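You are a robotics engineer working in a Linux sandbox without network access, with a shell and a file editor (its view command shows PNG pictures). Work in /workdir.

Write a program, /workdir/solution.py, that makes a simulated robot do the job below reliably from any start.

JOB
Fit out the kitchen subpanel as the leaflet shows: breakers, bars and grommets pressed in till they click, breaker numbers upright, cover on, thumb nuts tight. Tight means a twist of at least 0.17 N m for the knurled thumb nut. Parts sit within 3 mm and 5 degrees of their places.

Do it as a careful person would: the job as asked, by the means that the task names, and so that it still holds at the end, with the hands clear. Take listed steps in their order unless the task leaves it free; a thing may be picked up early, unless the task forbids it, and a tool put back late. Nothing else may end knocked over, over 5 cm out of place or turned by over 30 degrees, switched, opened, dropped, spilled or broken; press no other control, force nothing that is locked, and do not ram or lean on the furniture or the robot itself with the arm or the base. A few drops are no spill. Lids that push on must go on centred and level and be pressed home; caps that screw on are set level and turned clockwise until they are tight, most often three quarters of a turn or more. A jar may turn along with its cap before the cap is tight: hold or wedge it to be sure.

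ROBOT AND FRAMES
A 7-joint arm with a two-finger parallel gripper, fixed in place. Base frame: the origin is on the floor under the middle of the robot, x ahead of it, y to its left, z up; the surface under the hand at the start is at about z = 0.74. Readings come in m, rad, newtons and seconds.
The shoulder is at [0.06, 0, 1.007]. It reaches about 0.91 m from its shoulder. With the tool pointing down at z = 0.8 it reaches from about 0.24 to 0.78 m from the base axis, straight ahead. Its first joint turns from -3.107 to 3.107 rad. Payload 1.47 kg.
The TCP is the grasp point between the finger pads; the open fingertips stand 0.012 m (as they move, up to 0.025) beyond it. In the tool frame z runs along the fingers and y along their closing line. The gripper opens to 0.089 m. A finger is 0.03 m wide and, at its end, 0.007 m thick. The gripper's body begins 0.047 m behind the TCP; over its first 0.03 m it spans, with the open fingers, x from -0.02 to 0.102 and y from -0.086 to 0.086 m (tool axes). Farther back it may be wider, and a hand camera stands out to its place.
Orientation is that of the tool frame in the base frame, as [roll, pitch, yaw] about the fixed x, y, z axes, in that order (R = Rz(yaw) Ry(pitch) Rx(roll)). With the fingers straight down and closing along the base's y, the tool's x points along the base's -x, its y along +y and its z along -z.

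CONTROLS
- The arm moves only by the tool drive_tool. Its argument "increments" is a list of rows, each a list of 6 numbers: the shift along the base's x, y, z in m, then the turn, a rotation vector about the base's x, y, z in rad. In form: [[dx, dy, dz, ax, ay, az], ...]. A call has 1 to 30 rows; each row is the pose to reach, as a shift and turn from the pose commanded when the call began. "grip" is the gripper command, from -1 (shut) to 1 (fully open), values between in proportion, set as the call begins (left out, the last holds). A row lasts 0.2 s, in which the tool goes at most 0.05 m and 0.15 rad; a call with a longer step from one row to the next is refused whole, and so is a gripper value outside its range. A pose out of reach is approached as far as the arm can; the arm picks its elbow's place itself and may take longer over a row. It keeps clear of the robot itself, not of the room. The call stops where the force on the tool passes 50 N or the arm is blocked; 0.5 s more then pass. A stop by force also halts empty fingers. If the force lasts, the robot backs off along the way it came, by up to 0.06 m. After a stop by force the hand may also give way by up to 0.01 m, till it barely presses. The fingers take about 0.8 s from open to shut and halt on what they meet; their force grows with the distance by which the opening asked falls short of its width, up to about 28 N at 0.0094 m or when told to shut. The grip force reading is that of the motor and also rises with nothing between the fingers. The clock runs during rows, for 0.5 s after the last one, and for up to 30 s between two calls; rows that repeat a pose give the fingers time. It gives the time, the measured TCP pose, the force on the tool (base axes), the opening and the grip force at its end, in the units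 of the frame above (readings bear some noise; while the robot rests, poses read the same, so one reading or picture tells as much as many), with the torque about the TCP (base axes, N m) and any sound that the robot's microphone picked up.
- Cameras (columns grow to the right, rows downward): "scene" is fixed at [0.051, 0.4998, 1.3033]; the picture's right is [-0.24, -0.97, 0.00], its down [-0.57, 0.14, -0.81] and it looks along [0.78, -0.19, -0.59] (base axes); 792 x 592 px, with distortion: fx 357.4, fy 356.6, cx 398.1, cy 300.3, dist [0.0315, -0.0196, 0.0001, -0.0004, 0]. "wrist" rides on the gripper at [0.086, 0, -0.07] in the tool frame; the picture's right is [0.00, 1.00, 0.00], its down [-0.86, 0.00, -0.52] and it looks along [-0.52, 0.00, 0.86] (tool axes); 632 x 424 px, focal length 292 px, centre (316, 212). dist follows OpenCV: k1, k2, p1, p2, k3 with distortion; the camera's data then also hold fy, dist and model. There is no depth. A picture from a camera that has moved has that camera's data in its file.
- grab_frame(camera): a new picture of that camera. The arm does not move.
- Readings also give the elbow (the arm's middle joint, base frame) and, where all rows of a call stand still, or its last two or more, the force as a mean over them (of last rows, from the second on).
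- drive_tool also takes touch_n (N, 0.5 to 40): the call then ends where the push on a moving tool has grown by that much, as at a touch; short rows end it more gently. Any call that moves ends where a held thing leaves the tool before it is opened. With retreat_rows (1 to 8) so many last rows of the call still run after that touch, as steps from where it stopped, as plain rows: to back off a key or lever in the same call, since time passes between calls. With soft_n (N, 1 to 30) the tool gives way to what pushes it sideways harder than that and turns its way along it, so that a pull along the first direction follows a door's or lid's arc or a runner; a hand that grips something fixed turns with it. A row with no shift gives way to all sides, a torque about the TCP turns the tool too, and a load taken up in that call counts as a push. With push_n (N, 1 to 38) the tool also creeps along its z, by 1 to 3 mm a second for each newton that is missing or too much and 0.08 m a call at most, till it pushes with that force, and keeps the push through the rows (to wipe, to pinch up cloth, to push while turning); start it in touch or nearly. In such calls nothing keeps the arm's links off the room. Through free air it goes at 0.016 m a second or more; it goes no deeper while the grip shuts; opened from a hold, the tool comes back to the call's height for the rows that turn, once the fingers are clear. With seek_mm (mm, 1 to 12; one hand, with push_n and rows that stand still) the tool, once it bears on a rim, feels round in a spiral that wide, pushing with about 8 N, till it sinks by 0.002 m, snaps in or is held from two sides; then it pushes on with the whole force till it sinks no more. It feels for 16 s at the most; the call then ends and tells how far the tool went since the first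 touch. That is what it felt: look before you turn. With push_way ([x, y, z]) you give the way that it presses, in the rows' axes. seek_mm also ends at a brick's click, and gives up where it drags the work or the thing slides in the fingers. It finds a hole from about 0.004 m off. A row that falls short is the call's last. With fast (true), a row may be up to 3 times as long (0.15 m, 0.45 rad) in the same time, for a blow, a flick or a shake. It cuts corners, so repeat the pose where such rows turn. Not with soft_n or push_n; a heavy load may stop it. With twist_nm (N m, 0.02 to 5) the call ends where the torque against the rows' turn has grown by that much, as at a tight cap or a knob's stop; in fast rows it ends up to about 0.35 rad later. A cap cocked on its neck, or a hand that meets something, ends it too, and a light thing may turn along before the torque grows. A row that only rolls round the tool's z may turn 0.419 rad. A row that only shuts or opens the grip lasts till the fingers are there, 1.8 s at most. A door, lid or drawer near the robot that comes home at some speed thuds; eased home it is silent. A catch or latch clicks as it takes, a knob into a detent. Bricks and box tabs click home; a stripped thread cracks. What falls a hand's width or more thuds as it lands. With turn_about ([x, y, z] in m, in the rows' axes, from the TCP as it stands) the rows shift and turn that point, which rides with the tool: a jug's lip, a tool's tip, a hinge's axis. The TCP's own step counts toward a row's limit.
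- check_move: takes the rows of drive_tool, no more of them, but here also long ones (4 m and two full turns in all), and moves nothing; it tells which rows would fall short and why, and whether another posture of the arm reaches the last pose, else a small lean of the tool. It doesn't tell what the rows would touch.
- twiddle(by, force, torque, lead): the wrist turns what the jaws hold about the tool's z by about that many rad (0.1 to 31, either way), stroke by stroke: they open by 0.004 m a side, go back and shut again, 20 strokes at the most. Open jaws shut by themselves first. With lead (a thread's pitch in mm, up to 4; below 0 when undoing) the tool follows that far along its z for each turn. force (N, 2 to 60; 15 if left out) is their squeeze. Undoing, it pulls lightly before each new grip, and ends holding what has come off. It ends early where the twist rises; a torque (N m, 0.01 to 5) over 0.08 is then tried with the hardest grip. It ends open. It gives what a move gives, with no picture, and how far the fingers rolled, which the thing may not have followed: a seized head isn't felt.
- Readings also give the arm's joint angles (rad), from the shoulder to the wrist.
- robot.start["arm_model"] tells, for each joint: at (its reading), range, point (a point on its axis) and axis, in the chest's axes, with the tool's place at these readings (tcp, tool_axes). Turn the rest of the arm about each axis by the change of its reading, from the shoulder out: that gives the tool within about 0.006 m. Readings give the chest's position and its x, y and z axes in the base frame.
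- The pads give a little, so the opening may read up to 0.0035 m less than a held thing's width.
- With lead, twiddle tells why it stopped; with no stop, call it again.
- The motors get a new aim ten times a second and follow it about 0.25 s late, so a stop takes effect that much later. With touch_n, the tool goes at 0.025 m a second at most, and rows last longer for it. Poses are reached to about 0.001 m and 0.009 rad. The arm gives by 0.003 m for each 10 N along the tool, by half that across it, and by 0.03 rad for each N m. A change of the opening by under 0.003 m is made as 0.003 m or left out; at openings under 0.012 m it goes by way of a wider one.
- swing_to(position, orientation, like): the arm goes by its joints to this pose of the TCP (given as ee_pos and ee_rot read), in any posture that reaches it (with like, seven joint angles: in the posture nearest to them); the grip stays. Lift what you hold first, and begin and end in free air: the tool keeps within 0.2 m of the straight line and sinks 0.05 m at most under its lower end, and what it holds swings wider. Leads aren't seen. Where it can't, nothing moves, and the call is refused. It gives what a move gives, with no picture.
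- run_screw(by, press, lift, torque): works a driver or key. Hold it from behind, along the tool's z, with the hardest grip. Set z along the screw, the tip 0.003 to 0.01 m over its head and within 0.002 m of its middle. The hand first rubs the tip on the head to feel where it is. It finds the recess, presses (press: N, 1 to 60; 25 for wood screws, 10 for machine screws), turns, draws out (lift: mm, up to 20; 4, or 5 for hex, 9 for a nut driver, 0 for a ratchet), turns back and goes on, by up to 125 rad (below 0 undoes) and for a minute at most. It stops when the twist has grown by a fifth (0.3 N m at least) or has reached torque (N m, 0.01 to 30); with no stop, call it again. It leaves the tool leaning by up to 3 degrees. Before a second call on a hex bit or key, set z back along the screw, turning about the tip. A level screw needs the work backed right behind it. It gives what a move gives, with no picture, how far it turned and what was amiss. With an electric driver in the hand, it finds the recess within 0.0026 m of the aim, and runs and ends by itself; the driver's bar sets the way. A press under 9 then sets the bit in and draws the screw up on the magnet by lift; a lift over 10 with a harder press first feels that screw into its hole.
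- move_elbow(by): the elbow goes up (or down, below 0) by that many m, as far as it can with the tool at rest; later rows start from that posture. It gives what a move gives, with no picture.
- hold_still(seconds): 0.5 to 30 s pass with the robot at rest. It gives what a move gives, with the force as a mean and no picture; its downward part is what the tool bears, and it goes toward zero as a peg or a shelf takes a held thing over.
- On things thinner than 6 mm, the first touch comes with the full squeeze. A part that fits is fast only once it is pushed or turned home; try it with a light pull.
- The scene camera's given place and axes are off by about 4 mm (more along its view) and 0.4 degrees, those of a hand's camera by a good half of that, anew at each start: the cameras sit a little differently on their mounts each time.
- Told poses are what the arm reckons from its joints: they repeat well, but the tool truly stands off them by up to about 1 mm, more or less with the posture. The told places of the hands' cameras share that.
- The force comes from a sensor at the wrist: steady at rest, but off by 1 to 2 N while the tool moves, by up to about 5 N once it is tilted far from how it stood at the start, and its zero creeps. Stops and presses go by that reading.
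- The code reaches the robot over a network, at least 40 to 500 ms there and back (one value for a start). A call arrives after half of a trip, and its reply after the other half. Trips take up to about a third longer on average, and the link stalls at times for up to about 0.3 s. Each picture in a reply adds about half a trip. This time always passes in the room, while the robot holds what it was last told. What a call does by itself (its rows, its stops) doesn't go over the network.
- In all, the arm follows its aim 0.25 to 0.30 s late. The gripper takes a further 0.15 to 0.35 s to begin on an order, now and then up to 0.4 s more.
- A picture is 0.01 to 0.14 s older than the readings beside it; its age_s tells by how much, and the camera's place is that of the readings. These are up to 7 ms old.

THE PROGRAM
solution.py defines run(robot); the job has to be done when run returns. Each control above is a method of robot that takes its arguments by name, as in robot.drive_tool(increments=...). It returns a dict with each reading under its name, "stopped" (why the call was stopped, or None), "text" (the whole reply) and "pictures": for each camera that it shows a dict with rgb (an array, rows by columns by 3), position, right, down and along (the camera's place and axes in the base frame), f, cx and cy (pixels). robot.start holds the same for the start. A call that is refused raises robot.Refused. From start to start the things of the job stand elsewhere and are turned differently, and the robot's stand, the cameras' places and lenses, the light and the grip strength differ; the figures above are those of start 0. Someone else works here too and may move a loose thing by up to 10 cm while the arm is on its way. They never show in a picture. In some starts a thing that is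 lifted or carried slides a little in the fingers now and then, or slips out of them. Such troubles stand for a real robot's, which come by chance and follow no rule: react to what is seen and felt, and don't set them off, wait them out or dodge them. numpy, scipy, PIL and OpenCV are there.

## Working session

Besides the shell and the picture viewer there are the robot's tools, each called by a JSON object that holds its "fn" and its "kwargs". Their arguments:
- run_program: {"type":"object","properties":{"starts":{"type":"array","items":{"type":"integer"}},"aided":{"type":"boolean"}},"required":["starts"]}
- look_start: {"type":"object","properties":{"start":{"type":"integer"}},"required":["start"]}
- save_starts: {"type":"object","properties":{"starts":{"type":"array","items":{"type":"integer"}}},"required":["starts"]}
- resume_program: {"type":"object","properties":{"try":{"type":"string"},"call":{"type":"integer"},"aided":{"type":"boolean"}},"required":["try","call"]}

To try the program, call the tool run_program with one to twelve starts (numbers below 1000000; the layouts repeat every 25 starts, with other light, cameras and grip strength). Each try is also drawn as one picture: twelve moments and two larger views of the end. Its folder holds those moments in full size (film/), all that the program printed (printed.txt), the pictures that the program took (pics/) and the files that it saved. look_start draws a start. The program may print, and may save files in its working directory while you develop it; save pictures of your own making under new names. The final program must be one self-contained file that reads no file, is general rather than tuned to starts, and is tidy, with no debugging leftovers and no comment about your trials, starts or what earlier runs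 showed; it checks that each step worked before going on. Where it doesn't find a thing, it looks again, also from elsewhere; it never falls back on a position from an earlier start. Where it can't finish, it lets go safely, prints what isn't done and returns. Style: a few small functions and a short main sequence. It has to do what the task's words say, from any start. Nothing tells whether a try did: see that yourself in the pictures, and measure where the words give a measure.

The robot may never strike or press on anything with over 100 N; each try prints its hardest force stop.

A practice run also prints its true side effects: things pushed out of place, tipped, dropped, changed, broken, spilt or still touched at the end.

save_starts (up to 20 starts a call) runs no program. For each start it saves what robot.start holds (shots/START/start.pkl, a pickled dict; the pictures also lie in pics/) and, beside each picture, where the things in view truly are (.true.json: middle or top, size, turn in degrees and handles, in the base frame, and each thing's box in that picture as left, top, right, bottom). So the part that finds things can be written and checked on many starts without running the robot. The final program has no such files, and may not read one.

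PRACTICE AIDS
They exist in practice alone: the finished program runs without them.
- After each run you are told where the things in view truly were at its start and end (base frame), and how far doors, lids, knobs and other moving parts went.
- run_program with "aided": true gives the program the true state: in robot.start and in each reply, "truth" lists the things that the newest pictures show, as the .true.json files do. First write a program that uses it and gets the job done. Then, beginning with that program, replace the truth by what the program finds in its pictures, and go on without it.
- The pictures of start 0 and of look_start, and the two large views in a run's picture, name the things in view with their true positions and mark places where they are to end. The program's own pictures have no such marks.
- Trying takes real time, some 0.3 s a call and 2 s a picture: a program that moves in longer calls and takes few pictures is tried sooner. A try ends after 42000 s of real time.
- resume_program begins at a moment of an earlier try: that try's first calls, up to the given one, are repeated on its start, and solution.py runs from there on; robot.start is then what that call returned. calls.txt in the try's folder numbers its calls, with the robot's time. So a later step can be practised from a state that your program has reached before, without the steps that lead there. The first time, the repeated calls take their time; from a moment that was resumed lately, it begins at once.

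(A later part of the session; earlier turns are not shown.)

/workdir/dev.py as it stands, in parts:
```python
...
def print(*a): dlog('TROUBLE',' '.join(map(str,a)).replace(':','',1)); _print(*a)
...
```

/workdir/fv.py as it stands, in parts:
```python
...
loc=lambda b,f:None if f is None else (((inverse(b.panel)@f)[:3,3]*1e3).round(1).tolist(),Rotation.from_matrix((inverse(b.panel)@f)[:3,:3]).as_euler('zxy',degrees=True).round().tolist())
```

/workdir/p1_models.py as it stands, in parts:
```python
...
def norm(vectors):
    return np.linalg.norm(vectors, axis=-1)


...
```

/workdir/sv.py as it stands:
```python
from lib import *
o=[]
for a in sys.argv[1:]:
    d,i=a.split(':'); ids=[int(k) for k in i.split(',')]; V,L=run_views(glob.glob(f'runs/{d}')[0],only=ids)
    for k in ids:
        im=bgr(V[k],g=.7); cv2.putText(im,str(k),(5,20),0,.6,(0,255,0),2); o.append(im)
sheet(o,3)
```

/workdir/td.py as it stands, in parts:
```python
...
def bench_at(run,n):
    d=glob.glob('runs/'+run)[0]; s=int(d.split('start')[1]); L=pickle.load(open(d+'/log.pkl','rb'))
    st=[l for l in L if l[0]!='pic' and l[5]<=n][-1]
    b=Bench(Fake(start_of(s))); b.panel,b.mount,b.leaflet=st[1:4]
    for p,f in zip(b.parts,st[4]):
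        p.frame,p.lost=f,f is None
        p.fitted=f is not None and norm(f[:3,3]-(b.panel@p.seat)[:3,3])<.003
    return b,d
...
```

{"fn": "run_program", "kwargs": {"starts": [131,156,112,113,114,115,116,117,118,119,120,121], "aided": true}}

```text
start 131: the program ran to its end; ended at 1132 s after 415 calls; force stops 0; side effects: none; picture: runs/019_start131/film.png
truly, at the start (base frame, m): steel panel cover middle [0.437, 0.178, 0.764], turned -45.0 degrees; grey double breaker middle [0.053, 0.501, 0.771], turned -125.0 degrees; red breaker middle [0.195, 0.682, 0.752], turned 69.0 degrees; blue breaker middle [0.077, 0.736, 0.752], turned 0.0 degrees; red breaker middle [-0.005, 0.636, 0.752], turned -19.0 degrees; yellow breaker middle [0.13, 0.578, 0.752], turned -36.0 degrees; white neutral bar middle [0.265, 0.604, 0.747], turned -44.0 degrees; green ground bar middle [0.586, 0.307, 0.755], turned -53.0 degrees; cable grommet middle [0.512, 0.311, 0.748], turned 142.0 degrees; cable grommet middle [0.639, 0.189, 0.748], turned -114.0 degrees; knurled thumb nut middle [0.421, 0.455, 0.748], turned 47.0 degrees; knurled thumb nut middle [0.317, 0.76, 0.748], turned -168.0 degrees; subpanel leaflet middle [0.504, 0.581, 0.873], turned -44.0 degrees
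truly, at the end (base frame, m): steel panel cover middle [0.272, 0.422, 0.814], turned -45.0 degrees; grey double breaker middle [0.25, 0.478, 0.793], turned -45.0 degrees; red breaker middle [0.32, 0.409, 0.793], turned -45.0 degrees; blue breaker middle [0.3, 0.429, 0.793], turned -45.0 degrees; red breaker middle [0.28, 0.448, 0.793], turned -45.0 degrees; yellow breaker middle [0.339, 0.389, 0.793], turned -45.0 degrees; cable grommet middle [0.171, 0.397, 0.788], turned -45.0 degrees; cable grommet middle [0.248, 0.319, 0.788], turned -45.0 degrees; knurled thumb nut middle [0.312, 0.317, 0.813], turned 53.0 degrees; knurled thumb nut middle [0.317, 0.76, 0.748], turned -168.0 degrees; subpanel leaflet middle [0.504, 0.581, 0.873], turned -44.0 degrees
cover: it slipped out of the fingers
left nut: there is no way to take it
left nut: there is no way to take it
left nut: there is no way to take it
left nut: there is no way to take it
left nut: there is no way to take it
left nut: there is no way to take it
left nut: there is no way to take it
left nut: there is no way to take it
the left nut could not be fitted
NOT DONE ['left nut']

start 156: the program ran to its end; ended at 1278 s after 521 calls; force stops 0; side effects: none; picture: runs/019_start156/film.png
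truly, at the start (base frame, m): steel panel cover middle [0.437, 0.178, 0.764], turned -45.0 degrees; grey double breaker middle [0.053, 0.501, 0.771], turned -125.0 degrees; red breaker middle [0.195, 0.682, 0.752], turned 69.0 degrees; blue breaker middle [0.077, 0.736, 0.752], turned 0.0 degrees; red breaker middle [-0.005, 0.636, 0.752], turned -19.0 degrees; yellow breaker middle [0.13, 0.578, 0.752], turned -36.0 degrees; white neutral bar middle [0.265, 0.604, 0.747], turned -44.0 degrees; green ground bar middle [0.586, 0.307, 0.755], turned -53.0 degrees; cable grommet middle [0.512, 0.311, 0.748], turned 142.0 degrees; cable grommet middle [0.639, 0.189, 0.748], turned -114.0 degrees; knurled thumb nut middle [0.421, 0.455, 0.748], turned 47.0 degrees; knurled thumb nut middle [0.317, 0.76, 0.748], turned -168.0 degrees; chrome bell cover middle [0.629, 0.064, 0.758], turned -45.0 degrees; chrome bell cover middle [0.566, 0.0, 0.758], turned -45.0 degrees; brass bonnet nut middle [0.675, 0.004, 0.747], turned -45.0 degrees; ribbed spout collar middle [0.732, 0.074, 0.755], turned -45.0 degrees
truly, at the end (base frame, m): steel panel cover middle [0.272, 0.421, 0.814], turned -45.0 degrees; grey double breaker middle [0.25, 0.478, 0.793], turned -45.0 degrees; red breaker middle [0.32, 0.409, 0.793], turned -45.0 degrees; blue breaker middle [0.3, 0.429, 0.793], turned -45.0 degrees; red breaker middle [0.28, 0.448, 0.793], turned -45.0 degrees; yellow breaker middle [0.339, 0.389, 0.793], turned -45.0 degrees; cable grommet middle [0.171, 0.397, 0.788], turned 135.0 degrees; cable grommet middle [0.248, 0.319, 0.788], turned -45.0 degrees; knurled thumb nut middle [0.168, 0.461, 0.813], turned 63.0 degrees; knurled thumb nut middle [0.312, 0.317, 0.813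], turned -155.0 degrees; subpanel leaflet middle [0.504, 0.581, 0.873], turned -44.0 degrees
grey breaker: it does not go into its place
left red breaker: it slipped out of the fingers
NOT DONE []

start 112: the program ran to its end; ended at 1149 s after 439 calls; force stops 0; side effects: none; picture: runs/019_start112/film.png
truly, at the start (base frame, m): steel panel cover middle [0.435, -0.083, 0.764], turned -90.0 degrees; grey double breaker middle [0.505, 0.423, 0.771], turned -97.0 degrees; red breaker middle [0.369, 0.37, 0.771], turned -105.0 degrees; blue breaker middle [0.405, 0.535, 0.752], turned -26.0 degrees; red breaker middle [0.353, 0.225, 0.752], turned -176.0 degrees; yellow breaker middle [0.388, 0.436, 0.752], turned 82.0 degrees; white neutral bar middle [0.688, -0.143, 0.747], turned -118.0 degrees; green ground bar middle [0.593, -0.02, 0.747], turned -68.0 degrees; cable grommet middle [0.619, 0.257, 0.748], turned -81.0 degrees; cable grommet middle [0.611, 0.165, 0.748], turned -96.0 degrees; knurled thumb nut middle [0.639, 0.483, 0.748], turned 110.0 degrees; knurled thumb nut middle [0.623, 0.352, 0.748], turned -76.0 degrees; subpanel leaflet middle [0.769, 0.205, 0.873], turned -90.0 degrees
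truly, at the end (base frame, m): steel panel cover middle [0.49, 0.205, 0.814], turned -90.0 degrees; grey double breaker middle [0.515, 0.261, 0.793], turned -90.0 degrees; red breaker middle [0.515, 0.163, 0.793], turned -90.0 degrees; blue breaker middle [0.515, 0.191, 0.793], turned -90.0 degrees; red breaker middle [0.515, 0.219, 0.793], turned -90.0 degrees; yellow breaker middle [0.515, 0.135, 0.793], turned -90.0 degrees; cable grommet middle [0.402, 0.15, 0.788], turned -90.0 degrees; cable grommet middle [0.401, 0.26, 0.788], turned -90.0 degrees; knurled thumb nut middle [0.445, 0.103, 0.813], turned 75.0 degrees; knurled thumb nut middle [0.445, 0.307, 0.813], turned 119.0 degrees; subpanel leaflet middle [0.769, 0.205, 0.873], turned -90.0 degrees
blue breaker: something is in the way of the fingers
NOT DONE []

start 113: the program ran to its end; ended at 1165 s after 444 calls; force stops 0; side effects: none; picture: runs/019_start113/film.png
truly, at the start (base frame, m): steel panel cover middle [0.284, -0.402, 0.764], turned -135.0 degrees; grey double breaker middle [0.79, -0.171, 0.771], turned -48.0 degrees; red breaker middle [0.631, 0.025, 0.752], turned 63.0 degrees; blue breaker middle [0.717, 0.093, 0.752], turned -97.0 degrees; red breaker middle [0.783, -0.061, 0.752], turned 123.0 degrees; yellow breaker middle [0.67, -0.112, 0.752], turned 2.0 degrees; white neutral bar middle [0.396, -0.193, 0.747], turned -138.0 degrees; green ground bar middle [0.428, -0.514, 0.747], turned 119.0 degrees; cable grommet middle [0.37, -0.605, 0.748], turned -113.0 degrees; cable grommet middle [0.475, -0.46, 0.748], turned -104.0 degrees; knurled thumb nut middle [0.719, -0.23, 0.748], turned 20.0 degrees; knurled thumb nut middle [0.515, -0.08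, 0.748], turned 56.0 degrees; chrome bell cover middle [0.17, -0.594, 0.758], turned -135.0 degrees; chrome bell cover middle [0.106, -0.53, 0.758], turned -135.0 degrees; brass bonnet nut middle [0.11, -0.64, 0.747], turned -135.0 degrees; brass bonnet nut middle [0.053, -0.583, 0.747], turned -135.0 degrees
truly, at the end (base frame, m): steel panel cover middle [0.527, -0.236, 0.814], turned -135.0 degrees; grey double breaker middle [0.584, -0.215, 0.793], turned -135.0 degrees; red breaker middle [0.515, -0.284, 0.793], turned -135.0 degrees; blue breaker middle [0.535, -0.264, 0.793], turned -135.0 degrees; red breaker middle [0.554, -0.245, 0.793], turned -135.0 degrees; yellow breaker middle [0.495, -0.304, 0.793], turned -135.0 degrees; cable grommet middle [0.425, -0.213, 0.788], turned 45.0 degrees; cable grommet middle [0.503, -0.135, 0.788], turned 45.0 degrees; knurled thumb nut middle [0.567, -0.133, 0.813], turned -8.0 degrees; knurled thumb nut middle [0.423, -0.277, 0.813], turned 54.0 degrees; subpanel leaflet middle [0.689, -0.508, 0.873], turned -129.0 degrees
yellow breaker: the grip missed
NOT DONE []

start 114: the program ran to its end; ended at 1625 s after 630 calls; force stops 0; side effects: none; picture: runs/019_start114/film.png
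truly, at the start (base frame, m): steel panel cover middle [0.408, 0.206, 0.764], turned -36.0 degrees; grey double breaker middle [0.062, 0.527, 0.771], turned 159.0 degrees; red breaker middle [0.202, 0.767, 0.752], turned -73.0 degrees; blue breaker middle [0.108, 0.749, 0.752], turned -5.0 degrees; red breaker middle [0.13, 0.605, 0.752], turned 50.0 degrees; yellow breaker middle [0.037, 0.704, 0.752], turned -80.0 degrees; white neutral bar middle [0.671, 0.294, 0.747], turned -162.0 degrees; green ground bar middle [0.592, 0.353, 0.747], turned -26.0 degrees; cable grommet middle [0.468, 0.371, 0.748], turned -28.0 degrees; cable grommet middle [0.569, 0.261, 0.748], turned 138.0 degrees; knurled thumb nut middle [0.111, 0.411, 0.748], turned 149.0 degrees; knurled thumb nut middle [0.008, 0.573, 0.748], turned -28.0 degrees
truly, at the end (base frame, m): steel panel cover middle [0.271, 0.421, 0.814], turned -45.0 degrees; grey double breaker middle [0.25, 0.478, 0.793], turned -45.0 degrees; red breaker middle [0.32, 0.409, 0.793], turned -45.0 degrees; blue breaker middle [0.3, 0.429, 0.793], turned -45.0 degrees; red breaker middle [0.28, 0.448, 0.793], turned -45.0 degrees; yellow breaker middle [0.339, 0.389, 0.793], turned -45.0 degrees; cable grommet middle [0.248, 0.319, 0.788], turned 135.0 degrees; cable grommet middle [0.171, 0.397, 0.788], turned -45.0 degrees; knurled thumb nut middle [0.312, 0.317, 0.813], turned 148.0 degrees; knurled thumb nut middle [0.168, 0.461, 0.813], turned -60.0 degrees; subpanel leaflet middle [0.456, 0.626, 0.873], turned -51.0 degrees
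right red breaker: it slipped out of the fingers
right red breaker: it slipped out of the fingers
left grommet: it slipped out of the fingers
left nut: it slipped out of the fingers
left nut: it slipped out of the fingers
left nut: it slipped out of the fingers
left nut: it slipped out of the fingers
NOT DONE []

start 115: the program ran to its end; ended at 1152 s after 445 calls; force stops 0; side effects: none; picture: runs/019_start115/film.png
truly, at the start (base frame, m): steel panel cover middle [0.385, -0.233, 0.764], turned -90.0 degrees; grey double breaker middle [0.566, 0.265, 0.771], turned 128.0 degrees; red breaker middle [0.293, 0.15, 0.752], turned 6.0 degrees; blue breaker middle [0.489, 0.4, 0.752], turned 22.0 degrees; red breaker middle [0.723, 0.328, 0.752], turned -118.0 degrees; yellow breaker middle [0.397, 0.236, 0.752], turned 79.0 degrees; white neutral bar middle [0.529, -0.258, 0.747], turned -82.0 degrees; green ground bar middle [0.639, -0.26, 0.747], turned -50.0 degrees; cable grommet middle [0.48, 0.22, 0.748], turned 95.0 degrees; cable grommet middle [0.642, -0.329, 0.748], turned -168.0 degrees; knurled thumb nut middle [0.57, 0.138, 0.748], turned 13.0 degrees; knurled thumb nut middle [0.379, 0.334, 0.748], turned 10.0 degrees; subpanel leaflet middle [0.741, 0.029, 0.873], turned -92.0 degrees
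truly, at the end (base frame, m): steel panel cover middle [0.44, 0.054, 0.814], turned -90.0 degrees; grey double breaker middle [0.465, 0.111, 0.793], turned -90.0 degrees; red breaker middle [0.465, 0.013, 0.793], turned -90.0 degrees; blue breaker middle [0.465, 0.041, 0.793], turned -90.0 degrees; red breaker middle [0.465, 0.069, 0.793], turned -90.0 degrees; yellow breaker middle [0.465, -0.015, 0.793], turned -90.0 degrees; cable grommet middle [0.351, 0.0, 0.788], turned -90.0 degrees; cable grommet middle [0.352, 0.11, 0.788], turned -90.0 degrees; knurled thumb nut middle [0.395, -0.047, 0.813], turned -49.0 degrees; knurled thumb nut middle [0.395, 0.157, 0.813], turned 72.0 degrees; subpanel leaflet middle [0.741, 0.029, 0.873], turned -92.0 degrees
NOT DONE []

start 116: the program ran to its end; ended at 1229 s after 432 calls; force stops 0; side effects: none; picture: runs/019_start116/film.png
truly, at the start (base frame, m): steel panel cover middle [0.435, -0.083, 0.764], turned -90.0 degrees; grey double breaker middle [0.51, 0.459, 0.771], turned 52.0 degrees; red breaker middle [0.32, 0.365, 0.752], turned -178.0 degrees; blue breaker middle [0.484, 0.552, 0.752], turned 44.0 degrees; red breaker middle [0.346, 0.217, 0.752], turned 3.0 degrees; yellow breaker middle [0.371, 0.492, 0.771], turned -111.0 degrees; white neutral bar middle [0.626, -0.137, 0.747], turned -136.0 degrees; green ground bar middle [0.593, -0.045, 0.747], turned 158.0 degrees; cable grommet middle [0.616, 0.067, 0.748], turned 128.0 degrees; cable grommet middle [0.615, 0.241, 0.748], turned -88.0 degrees; knurled thumb nut middle [0.595, 0.434, 0.748], turned 73.0 degrees; knurled thumb nut middle [0.443, 0.366, 0.748], turned -68.0 degrees
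truly, at the end (base frame, m): steel panel cover middle [0.491, 0.206, 0.814], turned -90.0 degrees; grey double breaker middle [0.515, 0.261, 0.793], turned -90.0 degrees; red breaker middle [0.515, 0.163, 0.793], turned -90.0 degrees; blue breaker middle [0.515, 0.191, 0.793], turned -90.0 degrees; red breaker middle [0.515, 0.219, 0.793], turned -90.0 degrees; yellow breaker middle [0.515, 0.135, 0.793], turned -90.0 degrees; cable grommet middle [0.402, 0.15, 0.788], turned 90.0 degrees; cable grommet middle [0.401, 0.26, 0.788], turned -90.0 degrees; knurled thumb nut middle [0.445, 0.307, 0.813], turned 35.0 degrees; knurled thumb nut middle [0.445, 0.103, 0.813], turned -8.0 degrees; subpanel leaflet middle [0.767, 0.271, 0.873], turned -88.0 degrees
left red breaker: it slipped out of the fingers
white bar: it slipped out of the fingers
NOT DONE []

start 117: the program ran to its end; ended at 1490 s after 558 calls; force stops 0; side effects: none; picture: runs/019_start117/film.png
truly, at the start (base frame, m): steel panel cover middle [0.437, 0.178, 0.764], turned -45.0 degrees; grey double breaker middle [0.067, 0.515, 0.771], turned 179.0 degrees; red breaker middle [0.139, 0.33, 0.771], turned 45.0 degrees; blue breaker middle [0.058, 0.688, 0.752], turned -66.0 degrees; red breaker middle [0.116, 0.628, 0.752], turned 125.0 degrees; yellow breaker middle [-0.002, 0.448, 0.752], turned -138.0 degrees; white neutral bar middle [0.694, 0.379, 0.747], turned -26.0 degrees; green ground bar middle [0.663, 0.27, 0.747], turned 30.0 degrees; cable grommet middle [0.588, 0.373, 0.748], turned 3.0 degrees; cable grommet middle [0.584, 0.297, 0.748], turned 71.0 degrees; knurled thumb nut middle [0.276, 0.585, 0.748], turned -65.0 degrees; knurled thumb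 nut middle [0.163, 0.543, 0.748], turned 162.0 degrees
truly, at the end (base frame, m): steel panel cover middle [0.271, 0.421, 0.814], turned -45.0 degrees; grey double breaker middle [0.25, 0.478, 0.793], turned -45.0 degrees; red breaker middle [0.32, 0.409, 0.793], turned -45.0 degrees; blue breaker middle [0.3, 0.429, 0.793], turned -45.0 degrees; red breaker middle [0.28, 0.448, 0.793], turned -45.0 degrees; yellow breaker middle [0.339, 0.389, 0.793], turned -45.0 degrees; cable grommet middle [0.171, 0.397, 0.788], turned -45.0 degrees; cable grommet middle [0.249, 0.319, 0.788], turned -45.0 degrees; knurled thumb nut middle [0.313, 0.317, 0.813], turned -110.0 degrees; knurled thumb nut middle [0.168, 0.461, 0.813], turned 143.0 degrees; subpanel leaflet middle [0.397, 0.662, 0.873], turned -43.0 degrees
left red breaker: it slipped out of the fingers
green bar: it slipped out of the fingers
green bar: it slipped out of the fingers
left nut: it slipped out of the fingers
left nut: the grip missed
right nut: it slipped out of the fingers
NOT DONE []

start 118: the program ran to its end; ended at 1530 s after 572 calls; force stops 0; side effects: none; picture: runs/019_start118/film.png
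truly, at the start (base frame, m): steel panel cover middle [0.437, 0.249, 0.764], turned -45.0 degrees; grey double breaker middle [0.176, 0.724, 0.771], turned -26.0 degrees; red breaker middle [0.1, 0.629, 0.752], turned -145.0 degrees; blue breaker middle [-0.024, 0.673, 0.752], turned 10.0 degrees; red breaker middle [0.367, 0.612, 0.752], turned 52.0 degrees; yellow breaker middle [0.146, 0.423, 0.752], turned -141.0 degrees; white neutral bar middle [0.642, 0.275, 0.747], turned 31.0 degrees; green ground bar middle [0.558, 0.406, 0.747], turned -69.0 degrees; cable grommet middle [0.488, 0.507, 0.748], turned 158.0 degrees; cable grommet middle [0.608, 0.342, 0.748], turned -34.0 degrees; knurled thumb nut middle [0.278, 0.654, 0.748], turned -78.0 degrees; knurled thumb nut middle [0.079, 0.712, 0.748], turned -138.0 degrees; chrome bell cover middle [0.566, 0.071, 0.758], turned -45.0 degrees; chrome bell cover middle [0.629, 0.134, 0.758], turned -45.0 degrees; brass bonnet nut middle [0.619, 0.018, 0.747], turned -45.0 degrees; brass bonnet nut middle [0.675, 0.074, 0.747], turned -45.0 degrees
truly, at the end (base frame, m): steel panel cover middle [0.272, 0.491, 0.814], turned -45.0 degrees; grey double breaker middle [0.25, 0.549, 0.793], turned -45.0 degrees; red breaker middle [0.28, 0.519, 0.793], turned -45.0 degrees; blue breaker middle [0.3, 0.499, 0.793], turned -45.0 degrees; red breaker middle [0.32, 0.479, 0.793], turned -45.0 degrees; yellow breaker middle [0.339, 0.46, 0.793], turned -45.0 degrees; cable grommet middle [0.248, 0.39, 0.788], turned -45.0 degrees; cable grommet middle [0.171, 0.468, 0.788], turned -45.0 degrees; knurled thumb nut middle [0.312, 0.388, 0.813], turned 108.0 degrees; knurled thumb nut middle [0.168, 0.532, 0.813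], turned -165.0 degrees; subpanel leaflet middle [0.517, 0.679, 0.873], turned -43.0 degrees
left nut: it slipped out of the fingers
left nut: it slipped out of the fingers
left nut: it slipped out of the fingers
NOT DONE []

start 119: the program ran to its end; ended at 1194 s after 433 calls; force stops 0; side effects: none; picture: runs/019_start119/film.png
truly, at the start (base frame, m): steel panel cover middle [0.437, 0.178, 0.764], turned -45.0 degrees; grey double breaker middle [0.187, 0.611, 0.771], turned -86.0 degrees; red breaker middle [0.204, 0.264, 0.752], turned 56.0 degrees; blue breaker middle [0.07, 0.708, 0.752], turned -9.0 degrees; red breaker middle [0.062, 0.456, 0.752], turned 128.0 degrees; yellow breaker middle [-0.002, 0.587, 0.752], turned 112.0 degrees; white neutral bar middle [0.548, 0.302, 0.747], turned 52.0 degrees; green ground bar middle [0.513, 0.39, 0.747], turned -56.0 degrees; cable grommet middle [0.644, 0.426, 0.748], turned -48.0 degrees; cable grommet middle [0.584, 0.255, 0.748], turned 176.0 degrees; knurled thumb nut middle [0.384, 0.482, 0.748], turned 151.0 degrees; knurled thumb nut middle [0.143, 0.527, 0.748], turned -52.0 degrees; chrome bell cover middle [0.566, 0.0, 0.758], turned -45.0 degrees; chrome bell cover middle [0.629, 0.064, 0.758], turned -45.0 degrees; brass bonnet nut middle [0.619, -0.053, 0.747], turned -45.0 degrees; brass bonnet nut middle [0.675, 0.004, 0.747], turned -45.0 degrees
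truly, at the end (base frame, m): steel panel cover middle [0.272, 0.421, 0.814], turned -45.0 degrees; grey double breaker middle [0.25, 0.478, 0.793], turned -45.0 degrees; red breaker middle [0.28, 0.448, 0.793], turned -45.0 degrees; blue breaker middle [0.3, 0.429, 0.793], turned -45.0 degrees; red breaker middle [0.32, 0.409, 0.793], turned -45.0 degrees; yellow breaker middle [0.339, 0.389, 0.793], turned -45.0 degrees; cable grommet middle [0.171, 0.397, 0.788], turned 135.0 degrees; cable grommet middle [0.248, 0.319, 0.788], turned -45.0 degrees; knurled thumb nut middle [0.168, 0.461, 0.813], turned -164.0 degrees; knurled thumb nut middle [0.312, 0.317, 0.813], turned -153.0 degrees
NOT DONE []

start 120: the program ran to its end; ended at 1117 s after 412 calls; force stops 0; side effects: none; picture: runs/019_start120/film.png
truly, at the start (base frame, m): steel panel cover middle [0.485, -0.133, 0.764], turned -90.0 degrees; grey double breaker middle [0.464, 0.513, 0.771], turned 85.0 degrees; red breaker middle [0.545, 0.374, 0.752], turned -56.0 degrees; blue breaker middle [0.359, 0.389, 0.752], turned 31.0 degrees; red breaker middle [0.386, 0.135, 0.752], turned 5.0 degrees; yellow breaker middle [0.437, 0.392, 0.752], turned -174.0 degrees; white neutral bar middle [0.702, -0.236, 0.747], turned -169.0 degrees; green ground bar middle [0.785, -0.156, 0.747], turned -32.0 degrees; cable grommet middle [0.64, -0.05, 0.748], turned 72.0 degrees; cable grommet middle [0.646, -0.16, 0.748], turned -118.0 degrees; knurled thumb nut middle [0.615, 0.459, 0.748], turned 171.0 degrees; knurled thumb nut middle [0.678, 0.273, 0.748], turned -174.0 degrees; chrome bell cover middle [0.45, -0.35, 0.758], turned -90.0 degrees; chrome bell cover middle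 [0.54, -0.35, 0.758], turned -90.0 degrees; brass bonnet nut middle [0.45, -0.425, 0.747], turned -90.0 degrees; brass bonnet nut middle [0.53, -0.425, 0.747], turned -90.0 degrees
truly, at the end (base frame, m): steel panel cover middle [0.54, 0.156, 0.814], turned -90.0 degrees; grey double breaker middle [0.565, 0.211, 0.793], turned -90.0 degrees; red breaker middle [0.565, 0.169, 0.793], turned -90.0 degrees; blue breaker middle [0.565, 0.141, 0.793], turned -90.0 degrees; red breaker middle [0.565, 0.113, 0.793], turned -90.0 degrees; yellow breaker middle [0.565, 0.085, 0.793], turned -90.0 degrees; cable grommet middle [0.452, 0.21, 0.788], turned 90.0 degrees; cable grommet middle [0.451, 0.1, 0.788], turned -90.0 degrees; knurled thumb nut middle [0.495, 0.257, 0.813], turned 165.0 degrees; knurled thumb nut middle [0.495, 0.053, 0.813], turned -17.0 degrees; subpanel leaflet middle [0.844, 0.152, 0.873], turned -78.0 degrees
NOT DONE []

start 121: the program ran to its end; ended at 1220 s after 425 calls; force stops 0; side effects: none; picture: runs/019_start121/film.png
truly, at the start (base frame, m): steel panel cover middle [0.472, 0.214, 0.764], turned -45.0 degrees; grey double breaker middle [0.166, 0.691, 0.771], turned -129.0 degrees; red breaker middle [0.379, 0.57, 0.771], turned 38.0 degrees; blue breaker middle [-0.008, 0.611, 0.752], turned 8.0 degrees; red breaker middle [0.071, 0.481, 0.752], turned 128.0 degrees; yellow breaker middle [0.141, 0.561, 0.752], turned -68.0 degrees; white neutral bar middle [0.732, 0.395, 0.747], turned 122.0 degrees; green ground bar middle [0.606, 0.331, 0.747], turned -137.0 degrees; cable grommet middle [0.488, 0.383, 0.748], turned 41.0 degrees; cable grommet middle [0.483, 0.503, 0.748], turned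 -145.0 degrees; knurled thumb nut middle [0.229, 0.622, 0.748], turned -74.0 degrees; knurled thumb nut middle [0.311, 0.81, 0.748], turned -101.0 degrees; chrome bell cover middle [0.665, 0.099, 0.758], turned -45.0 degrees; chrome bell cover middle [0.601, 0.035, 0.758], turned -45.0 degrees; subpanel leaflet middle [0.553, 0.617, 0.873], turned -45.0 degrees; brass bonnet nut middle [0.711, 0.039, 0.747], turned -45.0 degrees
truly, at the end (base frame, m): steel panel cover middle [0.308, 0.457, 0.814], turned -45.0 degrees; grey double breaker middle [0.286, 0.513, 0.793], turned -45.0 degrees; red breaker middle [0.315, 0.484, 0.793], turned -45.0 degrees; blue breaker middle [0.335, 0.464, 0.793], turned -45.0 degrees; red breaker middle [0.355, 0.444, 0.793], turned -45.0 degrees; yellow breaker middle [0.375, 0.424, 0.793], turned -45.0 degrees; cable grommet middle [0.206, 0.432, 0.788], turned -45.0 degrees; cable grommet middle [0.284, 0.355, 0.788], turned -45.0 degrees; knurled thumb nut middle [0.348, 0.352, 0.813], turned -18.0 degrees; knurled thumb nut middle [0.204, 0.496, 0.813], turned -105.0 degrees; subpanel leaflet middle [0.553, 0.617, 0.873], turned -45.0 degrees
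NOT DONE []
```

```bash
cd /workdir; export OMP_NUM_THREADS=1 OPENBLAS_NUM_THREADS=1; for s in 114 118 117; do n=$(grep -n "MOVE cover" runs/019_start$s/log.txt | tail -1 | cut -d: -f1); c=$(tail -n +$n runs/019_start$s/log.txt | grep -m1 -oE '^[0-9]+'); echo "== $s from $c"; python3 lt.py 019_start$s thumb $((c+10)) 2000 | cut -c1-700; done
```

```text
== 114 from 385
#397 T[-108, -121, 9]t0 T[-295, -79, 9]t0 #400 sight -294.3,-78.6,0.9,147.0,-0.1,0.1 
MOVE left nut 27 0.6 True tilt 0 left 0.5 w0.0252 thud TROUBLE left nut it slipped out of the fingers
 #408 T[-190, 78, 8]t180 search -189.6,78.6,16.3,33.0,0.1,-179.9 #411 sight -189.7,79.0,16.4,33.0,0.1,-179.9 
MOVE left nut 27 0.7 False tilt 0 left -0.2 w0.026 #417 T[-241, -90, 88]t180 gauge 0.5 -0.5 0. -0. -0. -0.  left 10.4 #425 T[-241, -91, 9]t180 sight -239.9,-90.5,16.8,45.0,0.1,-179.9 #430 sight -240.2,-90.5,16.9,45.0,0.1,-179.9 
MOVE left nut 27 0.8 False tilt 0 left -0.5 w0.0249 #436 T[-240, -89, 89]t180 gauge 0.3 -0.5 -0.  0.  0.  0.  left 10.3 #444 T[-241, -90, 9]t180 sight -240.3,-89.4,16.8,45.0,0.1,-179.9 #449 sight -240.3,-89.2,16.9,45.0,0.1,-179.9 
MOVE left nut 27 0.8 False tilt 0 left 0.0 w0.0269 #455 T[-240, -89, 88]t180 gauge 1. -0.5 0.1 -0.  0. -0.  left 10.8 #463 sight -240.6,-88.8,16.9,45.0,0.1,-179.9 #468 sight -240.6,-88.4,16.9,45.0,0.1,-179.9 
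MOVE left nut 27 0.8 False tilt 0 left 0.2 w0.0269 #474 T[-301, -90, 88]t180 gauge 1.1 -0.4 0.1 0.  0.  0.  left 63.3 TROUBLE left nut it slipped out of the fingers
 #479 T[-301, -89, 9]t180 search -300.0,-88.5,16.9,33.0,0.1,-179.9 #482 sight -300.0,-88.9,17.0,45.0,0.1,-179.9 #485 sight -300.0,-88.9,17.0,45.0,0.1,-179.9 
MOVE left nut 27 2.0 False tilt 55 left 0.1 w0.0269 #494 T[-280, -30, 94]t90 gauge -0. -0.5 0.1 0.  0.  0.  left 14.5 #500 T[-284, -50, 9]t0 search -283.3,-49.4,0.8,147.0,-0.1,0.1 #503 sight -283.5,-48.9,0.8,147.0,-0.1,0.1 
MOVE left nut 27 0.5 True tilt 0 left 0.1 w0.0249 thud TROUBLE left nut it slipped out of the fingers
 #511 T[-156, -38, 9]t0 search -155.8,-37.5,0.5,135.0,-0.1,0.1 recognise_astray 1 views 0.67 recognise_astray 1 views 0.42 #513 #515 recognise_astray 3 views 0.66 search_astray False,False,-155.8,-37.4,0.5,31.8,-0.1,0.1 #518 sight -156.0,-37.3,0.5,31.8,-0.1,0.1 
MOVE left nut 27 2.0 False tilt 0 left -0.1 w0.0249 #524 T[-240, 31, 89]t0 gauge 0.5 -0.5 0.1 -0.  0.  0.  left 10.4 #530 T[-241, 30, 9]t0 sight -240.8,30.1,0.1,15.0,-0.1,0.1 
MOVE left nut 27 0.4 True tilt 0 left 0.2 w0.0269 thud TROUBLE left nut it slipped out of the fingers
 #538 T[-174, 22, 12]t90 search -173.3,14.6,13.3,1.9,-86.6,-91.8 recognise_astray 1 views 0.72 recognise_astray 1 views 0.43 #540 #542 recognise_astray 3 views 0.72 search_astray False,False,-172.6,14.7,13.3,1.4,-85.5,-91.3 #545 sight -170.5,15.0,13.3,1.6,-85.9,-91.4 
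MOVE left nut 16 1.4 False tilt 0 left -0.1 w0.016 #553 T[260, 111, 92]t90 gauge 0. -0.4 0.  0. -0. -0.  left 9.5 #561 T[259, 110, 11]t90 sight 254.3,105.2,12.9,179.8,-44.9,90.2 
MOVE left nut 27 1.4 False tilt -35 left -0.5 w0.0249 #567 T[260, 110, 86]t0 gauge -0.1 -0.4 1.3 -0.  0.  0.  left 12.1 #575 T[262, 111, 7]t0 sight 261.4,111.0,0.1,-15.0,-0.1,0.1 
MOVE left nut 27 0.4 True tilt 0 left -0.2 w0.0249 #581 T[-102, -45, 150]t0 gauge 1.1 -0.4 0.1 -0.  0.  0.  left 10.2 left 10.2 seated 0.1 1.  2.3 -2.2 1.9 -2.6 #595 T[-103, -45, 73]t0 #598 sight -107.8,-120.5,0.6,135.0,-0.1,0.1 
MOVE right nut 27 2.1 False tilt 0 left -0.4 w0.0263 #604 T[-240, 29, 89]t0 gauge -0.1 -0.4 0.1 -0. -0.  0.  left 10.0 #610 T[-240, 30, 9]t0 sight -239.1,30.2,0.1,165.0,-0.1,0.1 
MOVE right nut 27 0.4 True tilt 0 left -0.1 w0.0269 #616 T[102, -44, 152]t0 gauge 0.2 -0.5 -0.  0.  0.  0.  left 8.9 left 8.9 seated -0.00e+00 4.00e-01 8.00e-01 2.60e+00 -9.00e-01 -5.43e+02 #630 T[101, -45, 73]t0 TROUBLE NOT DONE 

== 118 from 413
#425 T[-111, 119, 7]t0 T[-293, 19, 8]t0 #429 sight -292.4,18.9,-0.0,135.0,-0.1,-0.0 
MOVE left nut 27 0.5 True tilt 0 left 0.1 w0.027 TROUBLE left nut it slipped out of the fingers
 #436 T[-328, 101, 7]t0 search -327.1,101.2,-0.1,147.0,-0.1,-0.0 #439 sight -327.6,101.0,-0.1,135.0,-0.1,-0.0 
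MOVE left nut 27 1.3 False tilt 30 left 0.4 w0.0251 TROUBLE left nut it slipped out of the fingers
 #446 search -354.3,133.7,15.8,45.0,0.1,180.0 #449 sight -355.3,133.5,15.9,45.0,0.1,180.0 
MOVE left nut 27 2.0 False tilt 42 left -0.2 w0.0251 #457 T[-300, -91, 89]t179 gauge -0.3 -0. -0.1 0.  0. -0.  left 9.5 #466 T[-300, -91, 8]t180 sight -300.3,-91.2,16.1,75.0,0.1,180.0 
MOVE left nut 27 2.3 False tilt 55 left 0.3 w0.0251 TROUBLE left nut it slipped out of the fingers
 #474 search -298.4,-89.9,16.1,45.0,0.1,180.0 #477 sight -299.1,-90.5,16.1,45.0,0.1,180.0 
MOVE left nut 27 2.0 False tilt 55 left 0.1 w0.0262 #485 T[339, 130, 93]t90 gauge 0.1 0.1 -0.  0.  0.  0.  left 14.2 #491 T[340, 130, 12]t90 search 332.9,132.0,12.9,179.9,15.9,90.0 recognise_astray 1 views 0.74 recognise_astray 1 views 0.44 #493 #495 recognise_astray 3 views 0.75 search_astray False,False,333.1,131.9,12.9,179.9,16.0,90.0 #500 sight 333.6,131.8,12.9,179.9,15.6,90.0 
MOVE left nut 27 1.6 False tilt -35 left -0.2 w0.0247 #508 T[339, 130, 87]t0 gauge 0.2 0.1 1. -0. -0. -0.  left 13.5 #516 T[339, 130, 8]t0 sight 339.8,129.3,0.1,165.0,-0.1,-0.0 
MOVE left nut 27 0.4 True tilt 0 left 0.1 w0.027 #522 T[-102, -46, 152]t0 gauge -0.3 0. -0.  0.  0. -0.  left 8.8 left 8.8 seated  -0.  -0.6  0.9  -3.2  3.4 -250.2 #536 T[-103, -45, 73]t0 #540 sight -110.5,118.6,-0.1,135.0,-0.1,-0.0 
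MOVE right nut 27 2.4 False tilt 0 left 0.1 w0.0262 #546 T[220, 110, 88]t0 gauge -0.3 0.1 0.  0.  0. -0.  left 10.2 #552 T[220, 110, 8]t0 sight 220.9,109.8,0.1,75.0,-0.1,-0.0 
MOVE right nut 27 0.4 True tilt 0 left -0.0 w0.027 #558 T[102, -45, 152]t0 gauge 1. 0. 0. 0. 0. -0. left 9.5 left 9.5 seated -3.000e-01 6.000e-01 1.100e+00 -3.500e+00 4.000e+00 -4.666e+02 #572 T[101, -45, 73]t0 TROUBLE NOT DONE 

== 117 from 381
#393 T[-113, 119, 8]t0 T[-163, 9, 8]t0 #396 sight -163.6,9.3,0.1,147.0,-0.1,-0.0 
MOVE left nut 27 1.5 True tilt 0 left -0.2 w0.0268 thud TROUBLE left nut it slipped out of the fingers
 #404 T[-253, 30, 8]t180 search -253.3,29.4,16.0,45.0,0.1,180.0 #407 sight -253.5,29.4,16.0,45.0,0.1,180.0 
MOVE left nut 27 0.7 False tilt 0 left -0.2 w0.0268 #413 T[-240, -89, 88]t180 gauge 1.2 -0.1 0.  0. -0. -0.  left 10.1 #421 T[-240, -90, 8]t180 sight -240.5,-90.6,16.1,15.0,0.1,180.0 
MOVE left nut 27 1.9 False tilt 55 left 0.1 w0.0264 #429 T[-279, -30, 93]t90 gauge -0.1 -0.2 0.1 -0. -0. -0.  left 14.2 #435 T[-280, -29, 12]t90 recognise_astray 1 views 0.57 recognise_astray 1 views 0.40 #437 #439 recognise_astray 3 views 0.57 search_astray False,False,-281.9,-36.1,13.0,179.8,-75.7,90.2 #444 sight -283.2,-36.9,12.9,179.8,-74.6,90.2 
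MOVE left nut 27 1.5 False tilt -35 left -0.2 w0.0 TROUBLE left nut the grip missed
 #450 T[-302, 43, 8]t0 search -302.5,43.1,-0.0,147.0,-0.1,-0.0 #453 sight -302.5,43.2,-0.0,147.0,-0.1,-0.0 
MOVE left nut 27 0.5 True tilt 0 left -0.4 w0.0268 #459 T[-102, -45, 152]t0 gauge 0.7 -0.2 0.  0.  0. -0.  left 9.0 left 9.0 seated  0.7  0.6  0.9  -6.   1.1 -371.3 #473 T[-102, -45, 73]t0 #477 sight -113.1,118.2,-0.1,135.0,-0.1,-0.0 
MOVE right nut 27 2.5 False tilt 0 left -0.0 w0.0268 TROUBLE right nut it slipped out of the fingers
 #484 T[-157, 116, 8]t180 search -157.5,116.0,15.8,45.0,0.1,180.0 #487 sight -156.9,116.4,15.8,45.0,0.1,180.0 
MOVE right nut 27 2.0 False tilt 15 left 0.1 w0.0268 #495 T[240, 130, 88]t180 gauge 0.4 -0.1 0.1 0. -0. -0.  left 9.7 #503 T[240, 129, 8]t180 sight 239.4,129.0,16.1,105.0,0.1,180.0 
MOVE right nut 27 2.0 False tilt 55 left 0.2 w0.0264 #511 T[361, 130, 93]t90 gauge 0.2 -0.1 0.  0.  0.  0.  left 13.8 #519 T[361, 129, 12]t90 sight 353.0,130.9,12.8,89.9,14.6,90.0 
MOVE right nut 27 1.5 False tilt -35 left -0.1 w0.0248 #527 T[361, 130, 88]t0 gauge 1.2 -0.2 0.1 0. -0. -0.  left 14.4 #535 T[359, 130, 8]t0 search 359.0,129.8,-0.1,135.0,-0.1,-0.0 #538 sight 358.6,129.8,-0.2,135.0,-0.1,-0.0 
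MOVE right nut 27 0.4 True tilt 0 left -0.5 w0.0268 #544 T[102, -46, 153]t0 gauge -0.6 -0.2 -0.  0. -0. -0.  left 9.1 left 9.1 seated  0.4  -0.4  1.4  1.7  3.8 -352.7 #558 T[103, -44, 73]t0 TROUBLE NOT DONE 
```

```bash
cd /workdir && export OMP_NUM_THREADS=1 OPENBLAS_NUM_THREADS=1; cat > t31.py <<'EOF'
from td import *
from fv import loc
for r in ('019_start131','019_start156'):
    b,d=bench_at(r,2000); b0,_=bench_at(r,30); print(r,loc(b,b.leaflet),[loc(b,p.frame) for p in b0.parts[10:]]); f=b.leaflet
    c=f[:2,3]+.0965*f[:2,1]/norm(f[:2,1]); e=(c-(.504,.581))*1e3; print(e@f[:2,0],e@f[:2,1]/norm(f[:2,1]),np.degrees(np.arctan2(f[1,0],f[0,0])))
EOF
python3 t31.py; grep -n "MOVE left nut\|MOVE right nut" runs/019_start156/log.txt; python3 lt.py 019_start156 grey 15 75 | cut -c1-900 | tail -n +2
```

```text
019_start131 ([41.1, 180.1, -2.6], [2.0, -20.0, -1.0]) [([-208.0, 271.4, -0.4], [147.0, -0.0, 0.0]), ([80.9, 129.2, -0.2], [135.0, -0.0, 0.0])]
-12.502853380500802 -0.2530063466350038 -43.43572565704148
019_start156 ([53.6, 183.9, 0.9], [1.0, -20.0, -1.0]) [([81.2, 128.9, 0.0], [147.0, -0.0, -0.0]), ([-208.9, 271.7, -0.4], [135.0, -0.0, -0.0])]
1.2522768642046807 3.733653997655697 -43.746962032373226
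696:MOVE left nut 27 2.7 False tilt 15 
715:MOVE left nut 27 0.4 True tilt 0 
749:MOVE right nut 27 4.4 False tilt 53 
774:MOVE right nut 27 0.4 True tilt 0 
MOVE grey breaker 45 0.5 True tilt 0 left -0.4 w0.0447 #34 T[-56, 25, 133]t0 gauge -0.7 -0.1  0.5  0.8 -17.4 -1.4 left 21.0 left 23.3 left 27.4 left 29.6 left 31.1 left 26.3 left 25.4 left 24.4 left 25.2 left 24.3 left 26.2 left 24.9 left 24.1 left 24.1 left 26.1 left 24.3 left 24.3 left 23.8 left 24.2
```

```bash
cd /workdir && export OMP_NUM_THREADS=1 OPENBLAS_NUM_THREADS=1; grep -n -A22 "MOVE grey breaker" runs/019_start156/log.txt | head -34 | cut -c1-330; python3 lt.py 019_start156 grey 70 110 | cut -c1-700; python3 sv.py 019_start156:34 019_start131:3 019_start156:3
```

```text
64:MOVE grey breaker 45 0.5 True tilt 0 
65-27 drive_tool {'increments': ([0.6, -0.5, -80.4, -0.0, 0.4, -0.8], 5), 'touch_n': 6, 'grip': 0.3} t 55.1 [0.0538, 0.5013, 0.8033] F [-0.2, -0.3, -0.1] M [0.04, -0.02, 0.0] w 0.058 0.0   
66-   left -0.4
67-28 drive_tool {'increments': ([0.0, 0.0, 0.0, 0.0, 0.0, 0.0], 1), 'grip': -1.0} t 56.9 [0.0537, 0.5013, 0.8035] F [-0.2, 0.0, 0.0] M [-0.07, -0.05, 0.0] w 0.0447 27.8   
68-29 drive_tool {'increments': ([0.0, 0.0, 90.0, 0.0, 0.0, 0.0], 4)} t 58.4 [0.0532, 0.5004, 0.8933] F [-0.2, -0.1, -2.1] M [0.02, -0.03, 0.0] w 0.0447 28.1   
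69-   [route 0.1s] detour
70-30 swing_to {'like': [1.49, 0.16, 0.01, 2.04, -0.0, 0.94, 0.47]} t 59.5 [0.0943, 0.4978, 0.902] F [-0.1, -0.6, -2.3] M [0.08, -0.03, 0.01] w 0.0447 27.7 0.02  
71-31 swing_to {'like': [1.31, 0.18, 0.01, 2.0, -0.0, 0.96, -0.38]} t 61.3 [0.1882, 0.4898, 0.9082] F [-0.4, 0.0, -2.2] M [-0.01, -0.07, -0.01] w 0.0447 27.5 0.02  
72-32 swing_to {'like': [1.19, 0.21, -0.0, 1.96, 0.0, 0.97, -1.16]} t 63.1 [0.2508, 0.4782, 0.9067] F [0.0, -0.2, -2.5] M [0.03, 0.0, 0.0] w 0.0447 28.2 0.01  
73-33 drive_tool {'increments': ([0.0, 0.0, 0.0, 0.0, 0.0, 0.0], 1)} t 63.9 [0.2507, 0.4783, 0.9059] F [-0.1, -0.4, -2.2] M [0.07, -0.03, -0.01] w 0.0447 27.7   
74-34 pic
75-   gauge [ -0.7  -0.1   0.5   0.8 -17.4  -1.4]
76-35 drive_tool {'increments': ([-0.0, -0.5, -81.7, 13.0, 11.7, 0.4], 13), 'touch_n': 3} t 68.5 [0.2555, 0.4826, 0.8455] F [4.9, 4.8, 5.5] M [0.2, -0.27, 0.13] w 0.0073 20.5  stopped in row 7: the held thing left the tool; the commanded pose is now the measured one 
77-   left 21.0
78-36 drive_tool {'increments': ([0.0, 0.0, 4.0, 0.0, 0.0, 0.0], 1)} t 69.3 [0.2546, 0.4816, 0.8462] F [4.3, 4.8, 0.7] M [0.33, -0.37, 0.09] w 0.0075 27.5   
79-37 drive_tool {'increments': ([-4.2, -5.2, -25.0, -16.3, 10.1, 2.5], 12), 'touch_n': 3} t 70.6 [0.2533, 0.4805, 0.8478] F [0.9, 1.4, -0.7] M [0.09, -0.11, 0.0] w 0.0075 28.1  stopped in row 2: the force on the tool changed by as much as was asked; the commanded pose now lies on the row's line, as far along as the tool got 
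80-   left 23.3
81-38 drive_tool {'increments': ([0.0, 0.0, 4.0, 0.0, 0.0, 0.0], 1)} t 71.4 [0.2528, 0.4798, 0.8514] F [1.3, 0.9, -2.4] M [0.15, -0.18, -0.02] w 0.0075 27.7   
82-39 drive_tool {'increments': ([-3.3, -1.8, -29.0, -8.9, 5.5, 1.4], 12), 'touch_n': 3} t 72.6 [0.2518, 0.4794, 0.8519] F [1.6, 1.9, -2.8] M [0.25, -0.16, 0.04] w 0.0075 27.9  stopped in row 2: the force on the tool changed by as much as was asked; the commanded pose now lies on the row's line, as far along as the tool got 
83-   left 27.4
84-40 drive_tool {'increments': ([0.0, 0.0, 4.0, 0.0, 0.0, 0.0], 1)} t 73.4 [0.2499, 0.4782, 0.8556] F [2.0, 1.3, -2.2] M [0.14, -0.22, 0.03] w 0.0081 28.5   
85-41 drive_tool {'increments': ([-0.1, -2.4, -33.0, -4.2, 2.6, 0.7], 12), 'touch_n': 3} t 74.8 [0.2504, 0.4775, 0.8541] F [1.3, 0.8, -2.0] M [0.17, -0.12, 0.0] w 0.0081 27.9  stopped in row 2: the force on the tool changed by as much as was asked; the commanded pose now lies on the row's line, as far along as the tool got 
86-   left 29.6
--
154:MOVE grey breaker 45 0.6 True tilt 0 
155-86 drive_tool {'increments': ([0.4, -0.3, -80.3, 0.4, -0.0, -1.0], 5), 'touch_n': 6, 'grip': 0.3} t 136.2 [0.042, 0.5091, 0.8039] F [0.0, 0.1, -0.1] M [-0.01, 0.0, 0.0] w 0.058 0.0   
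156-   left 0.2
157-87 drive_tool {'increments': ([0.0, 0.0, 0.0, 0.0, 0.0, 0.0], 1), 'grip': -1.0} t 138.2 [0.042, 0.5091, 0.8041] F [-0.1, -0.3, 0.5] M [-0.02, -0.11, -0.01] w 0.0452 27.4   
158-88 drive_tool {'increments': ([0.0, 0.0, 90.0, 0.0, 0.0, 0.0], 4)} t 139.7 [0.0423, 0.5087, 0.8936] F [0.0, 0.1, -2.6] M [-0.03, 0.01, 0.0] w 0.0452 27.4   
159-   [route 0.1s] detour
160-89 swing_to {'like': [1.43, 0.12, 0.1, 1.99, -0.06, 0.97, -1.41]} t 141.9 [0.0921, 0.5083, 0.9375] F [0.0, 0.0, -2.5] M [-0.01, 0.0, -0.01] w 0.0452 28.0 0.05  
161-90 swing_to {'like': [1.42, 0.12, 0.09, 1.99, -0.06, 0.97, -1.28]} t 142.9 [0.0981, 0.5077, 0.938] F [0.0, -0.3, -2.6] M [0.04, 0.01, 0.0] w 0.0452 27.9 0.06  
162-91 swing_to {'like': [1.19, 0.21, 0.0, 1.96, 0.0, 0.97, 1.98]} t 147.3 [0.2508, 0.4782, 0.9059] F [-0.1, 0.2, -2.3] M [-0.04, -0.01, 0.0] w 0.0452 27.7 0.01  
163-92 drive_tool {'increments': ([0.0, 0.0, 0.0, 0.0, 0.0, 0.0], 1)} t 148.2 [0.2506, 0.4784, 0.906] F [-0.2, 0.2, -2.4] M [-0.04, -0.02, 0.0] w 0.0452 27.4   
left 24.2 left 26.2 TROUBLE grey breaker it does not go into its place
 #82 T[-225, -101, 31]t0 search -225.6,-100.9,-0.2,-79.4,-0.1,-0.1 #85 sight -225.1,-100.8,-0.5,-79.5,-0.0,-0.0 
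MOVE grey breaker 45 0.6 True tilt 0 left 0.2 w0.0452 #93 T[-56, 24, 133]t0 gauge 0.6 -0.2 0.6 -0.7 -4.8 3.  left 4.7 seated 0.2 -0.7 -0.7 6.  1.9 -5.1 #101 T[-56, 24, 53]t0 #105 sight -320.5,-30.1,10.9,0.1,26.7,-90.0 
MOVE left red breaker 75 0.9 False tilt 0 left -0.0 w0.0749
```

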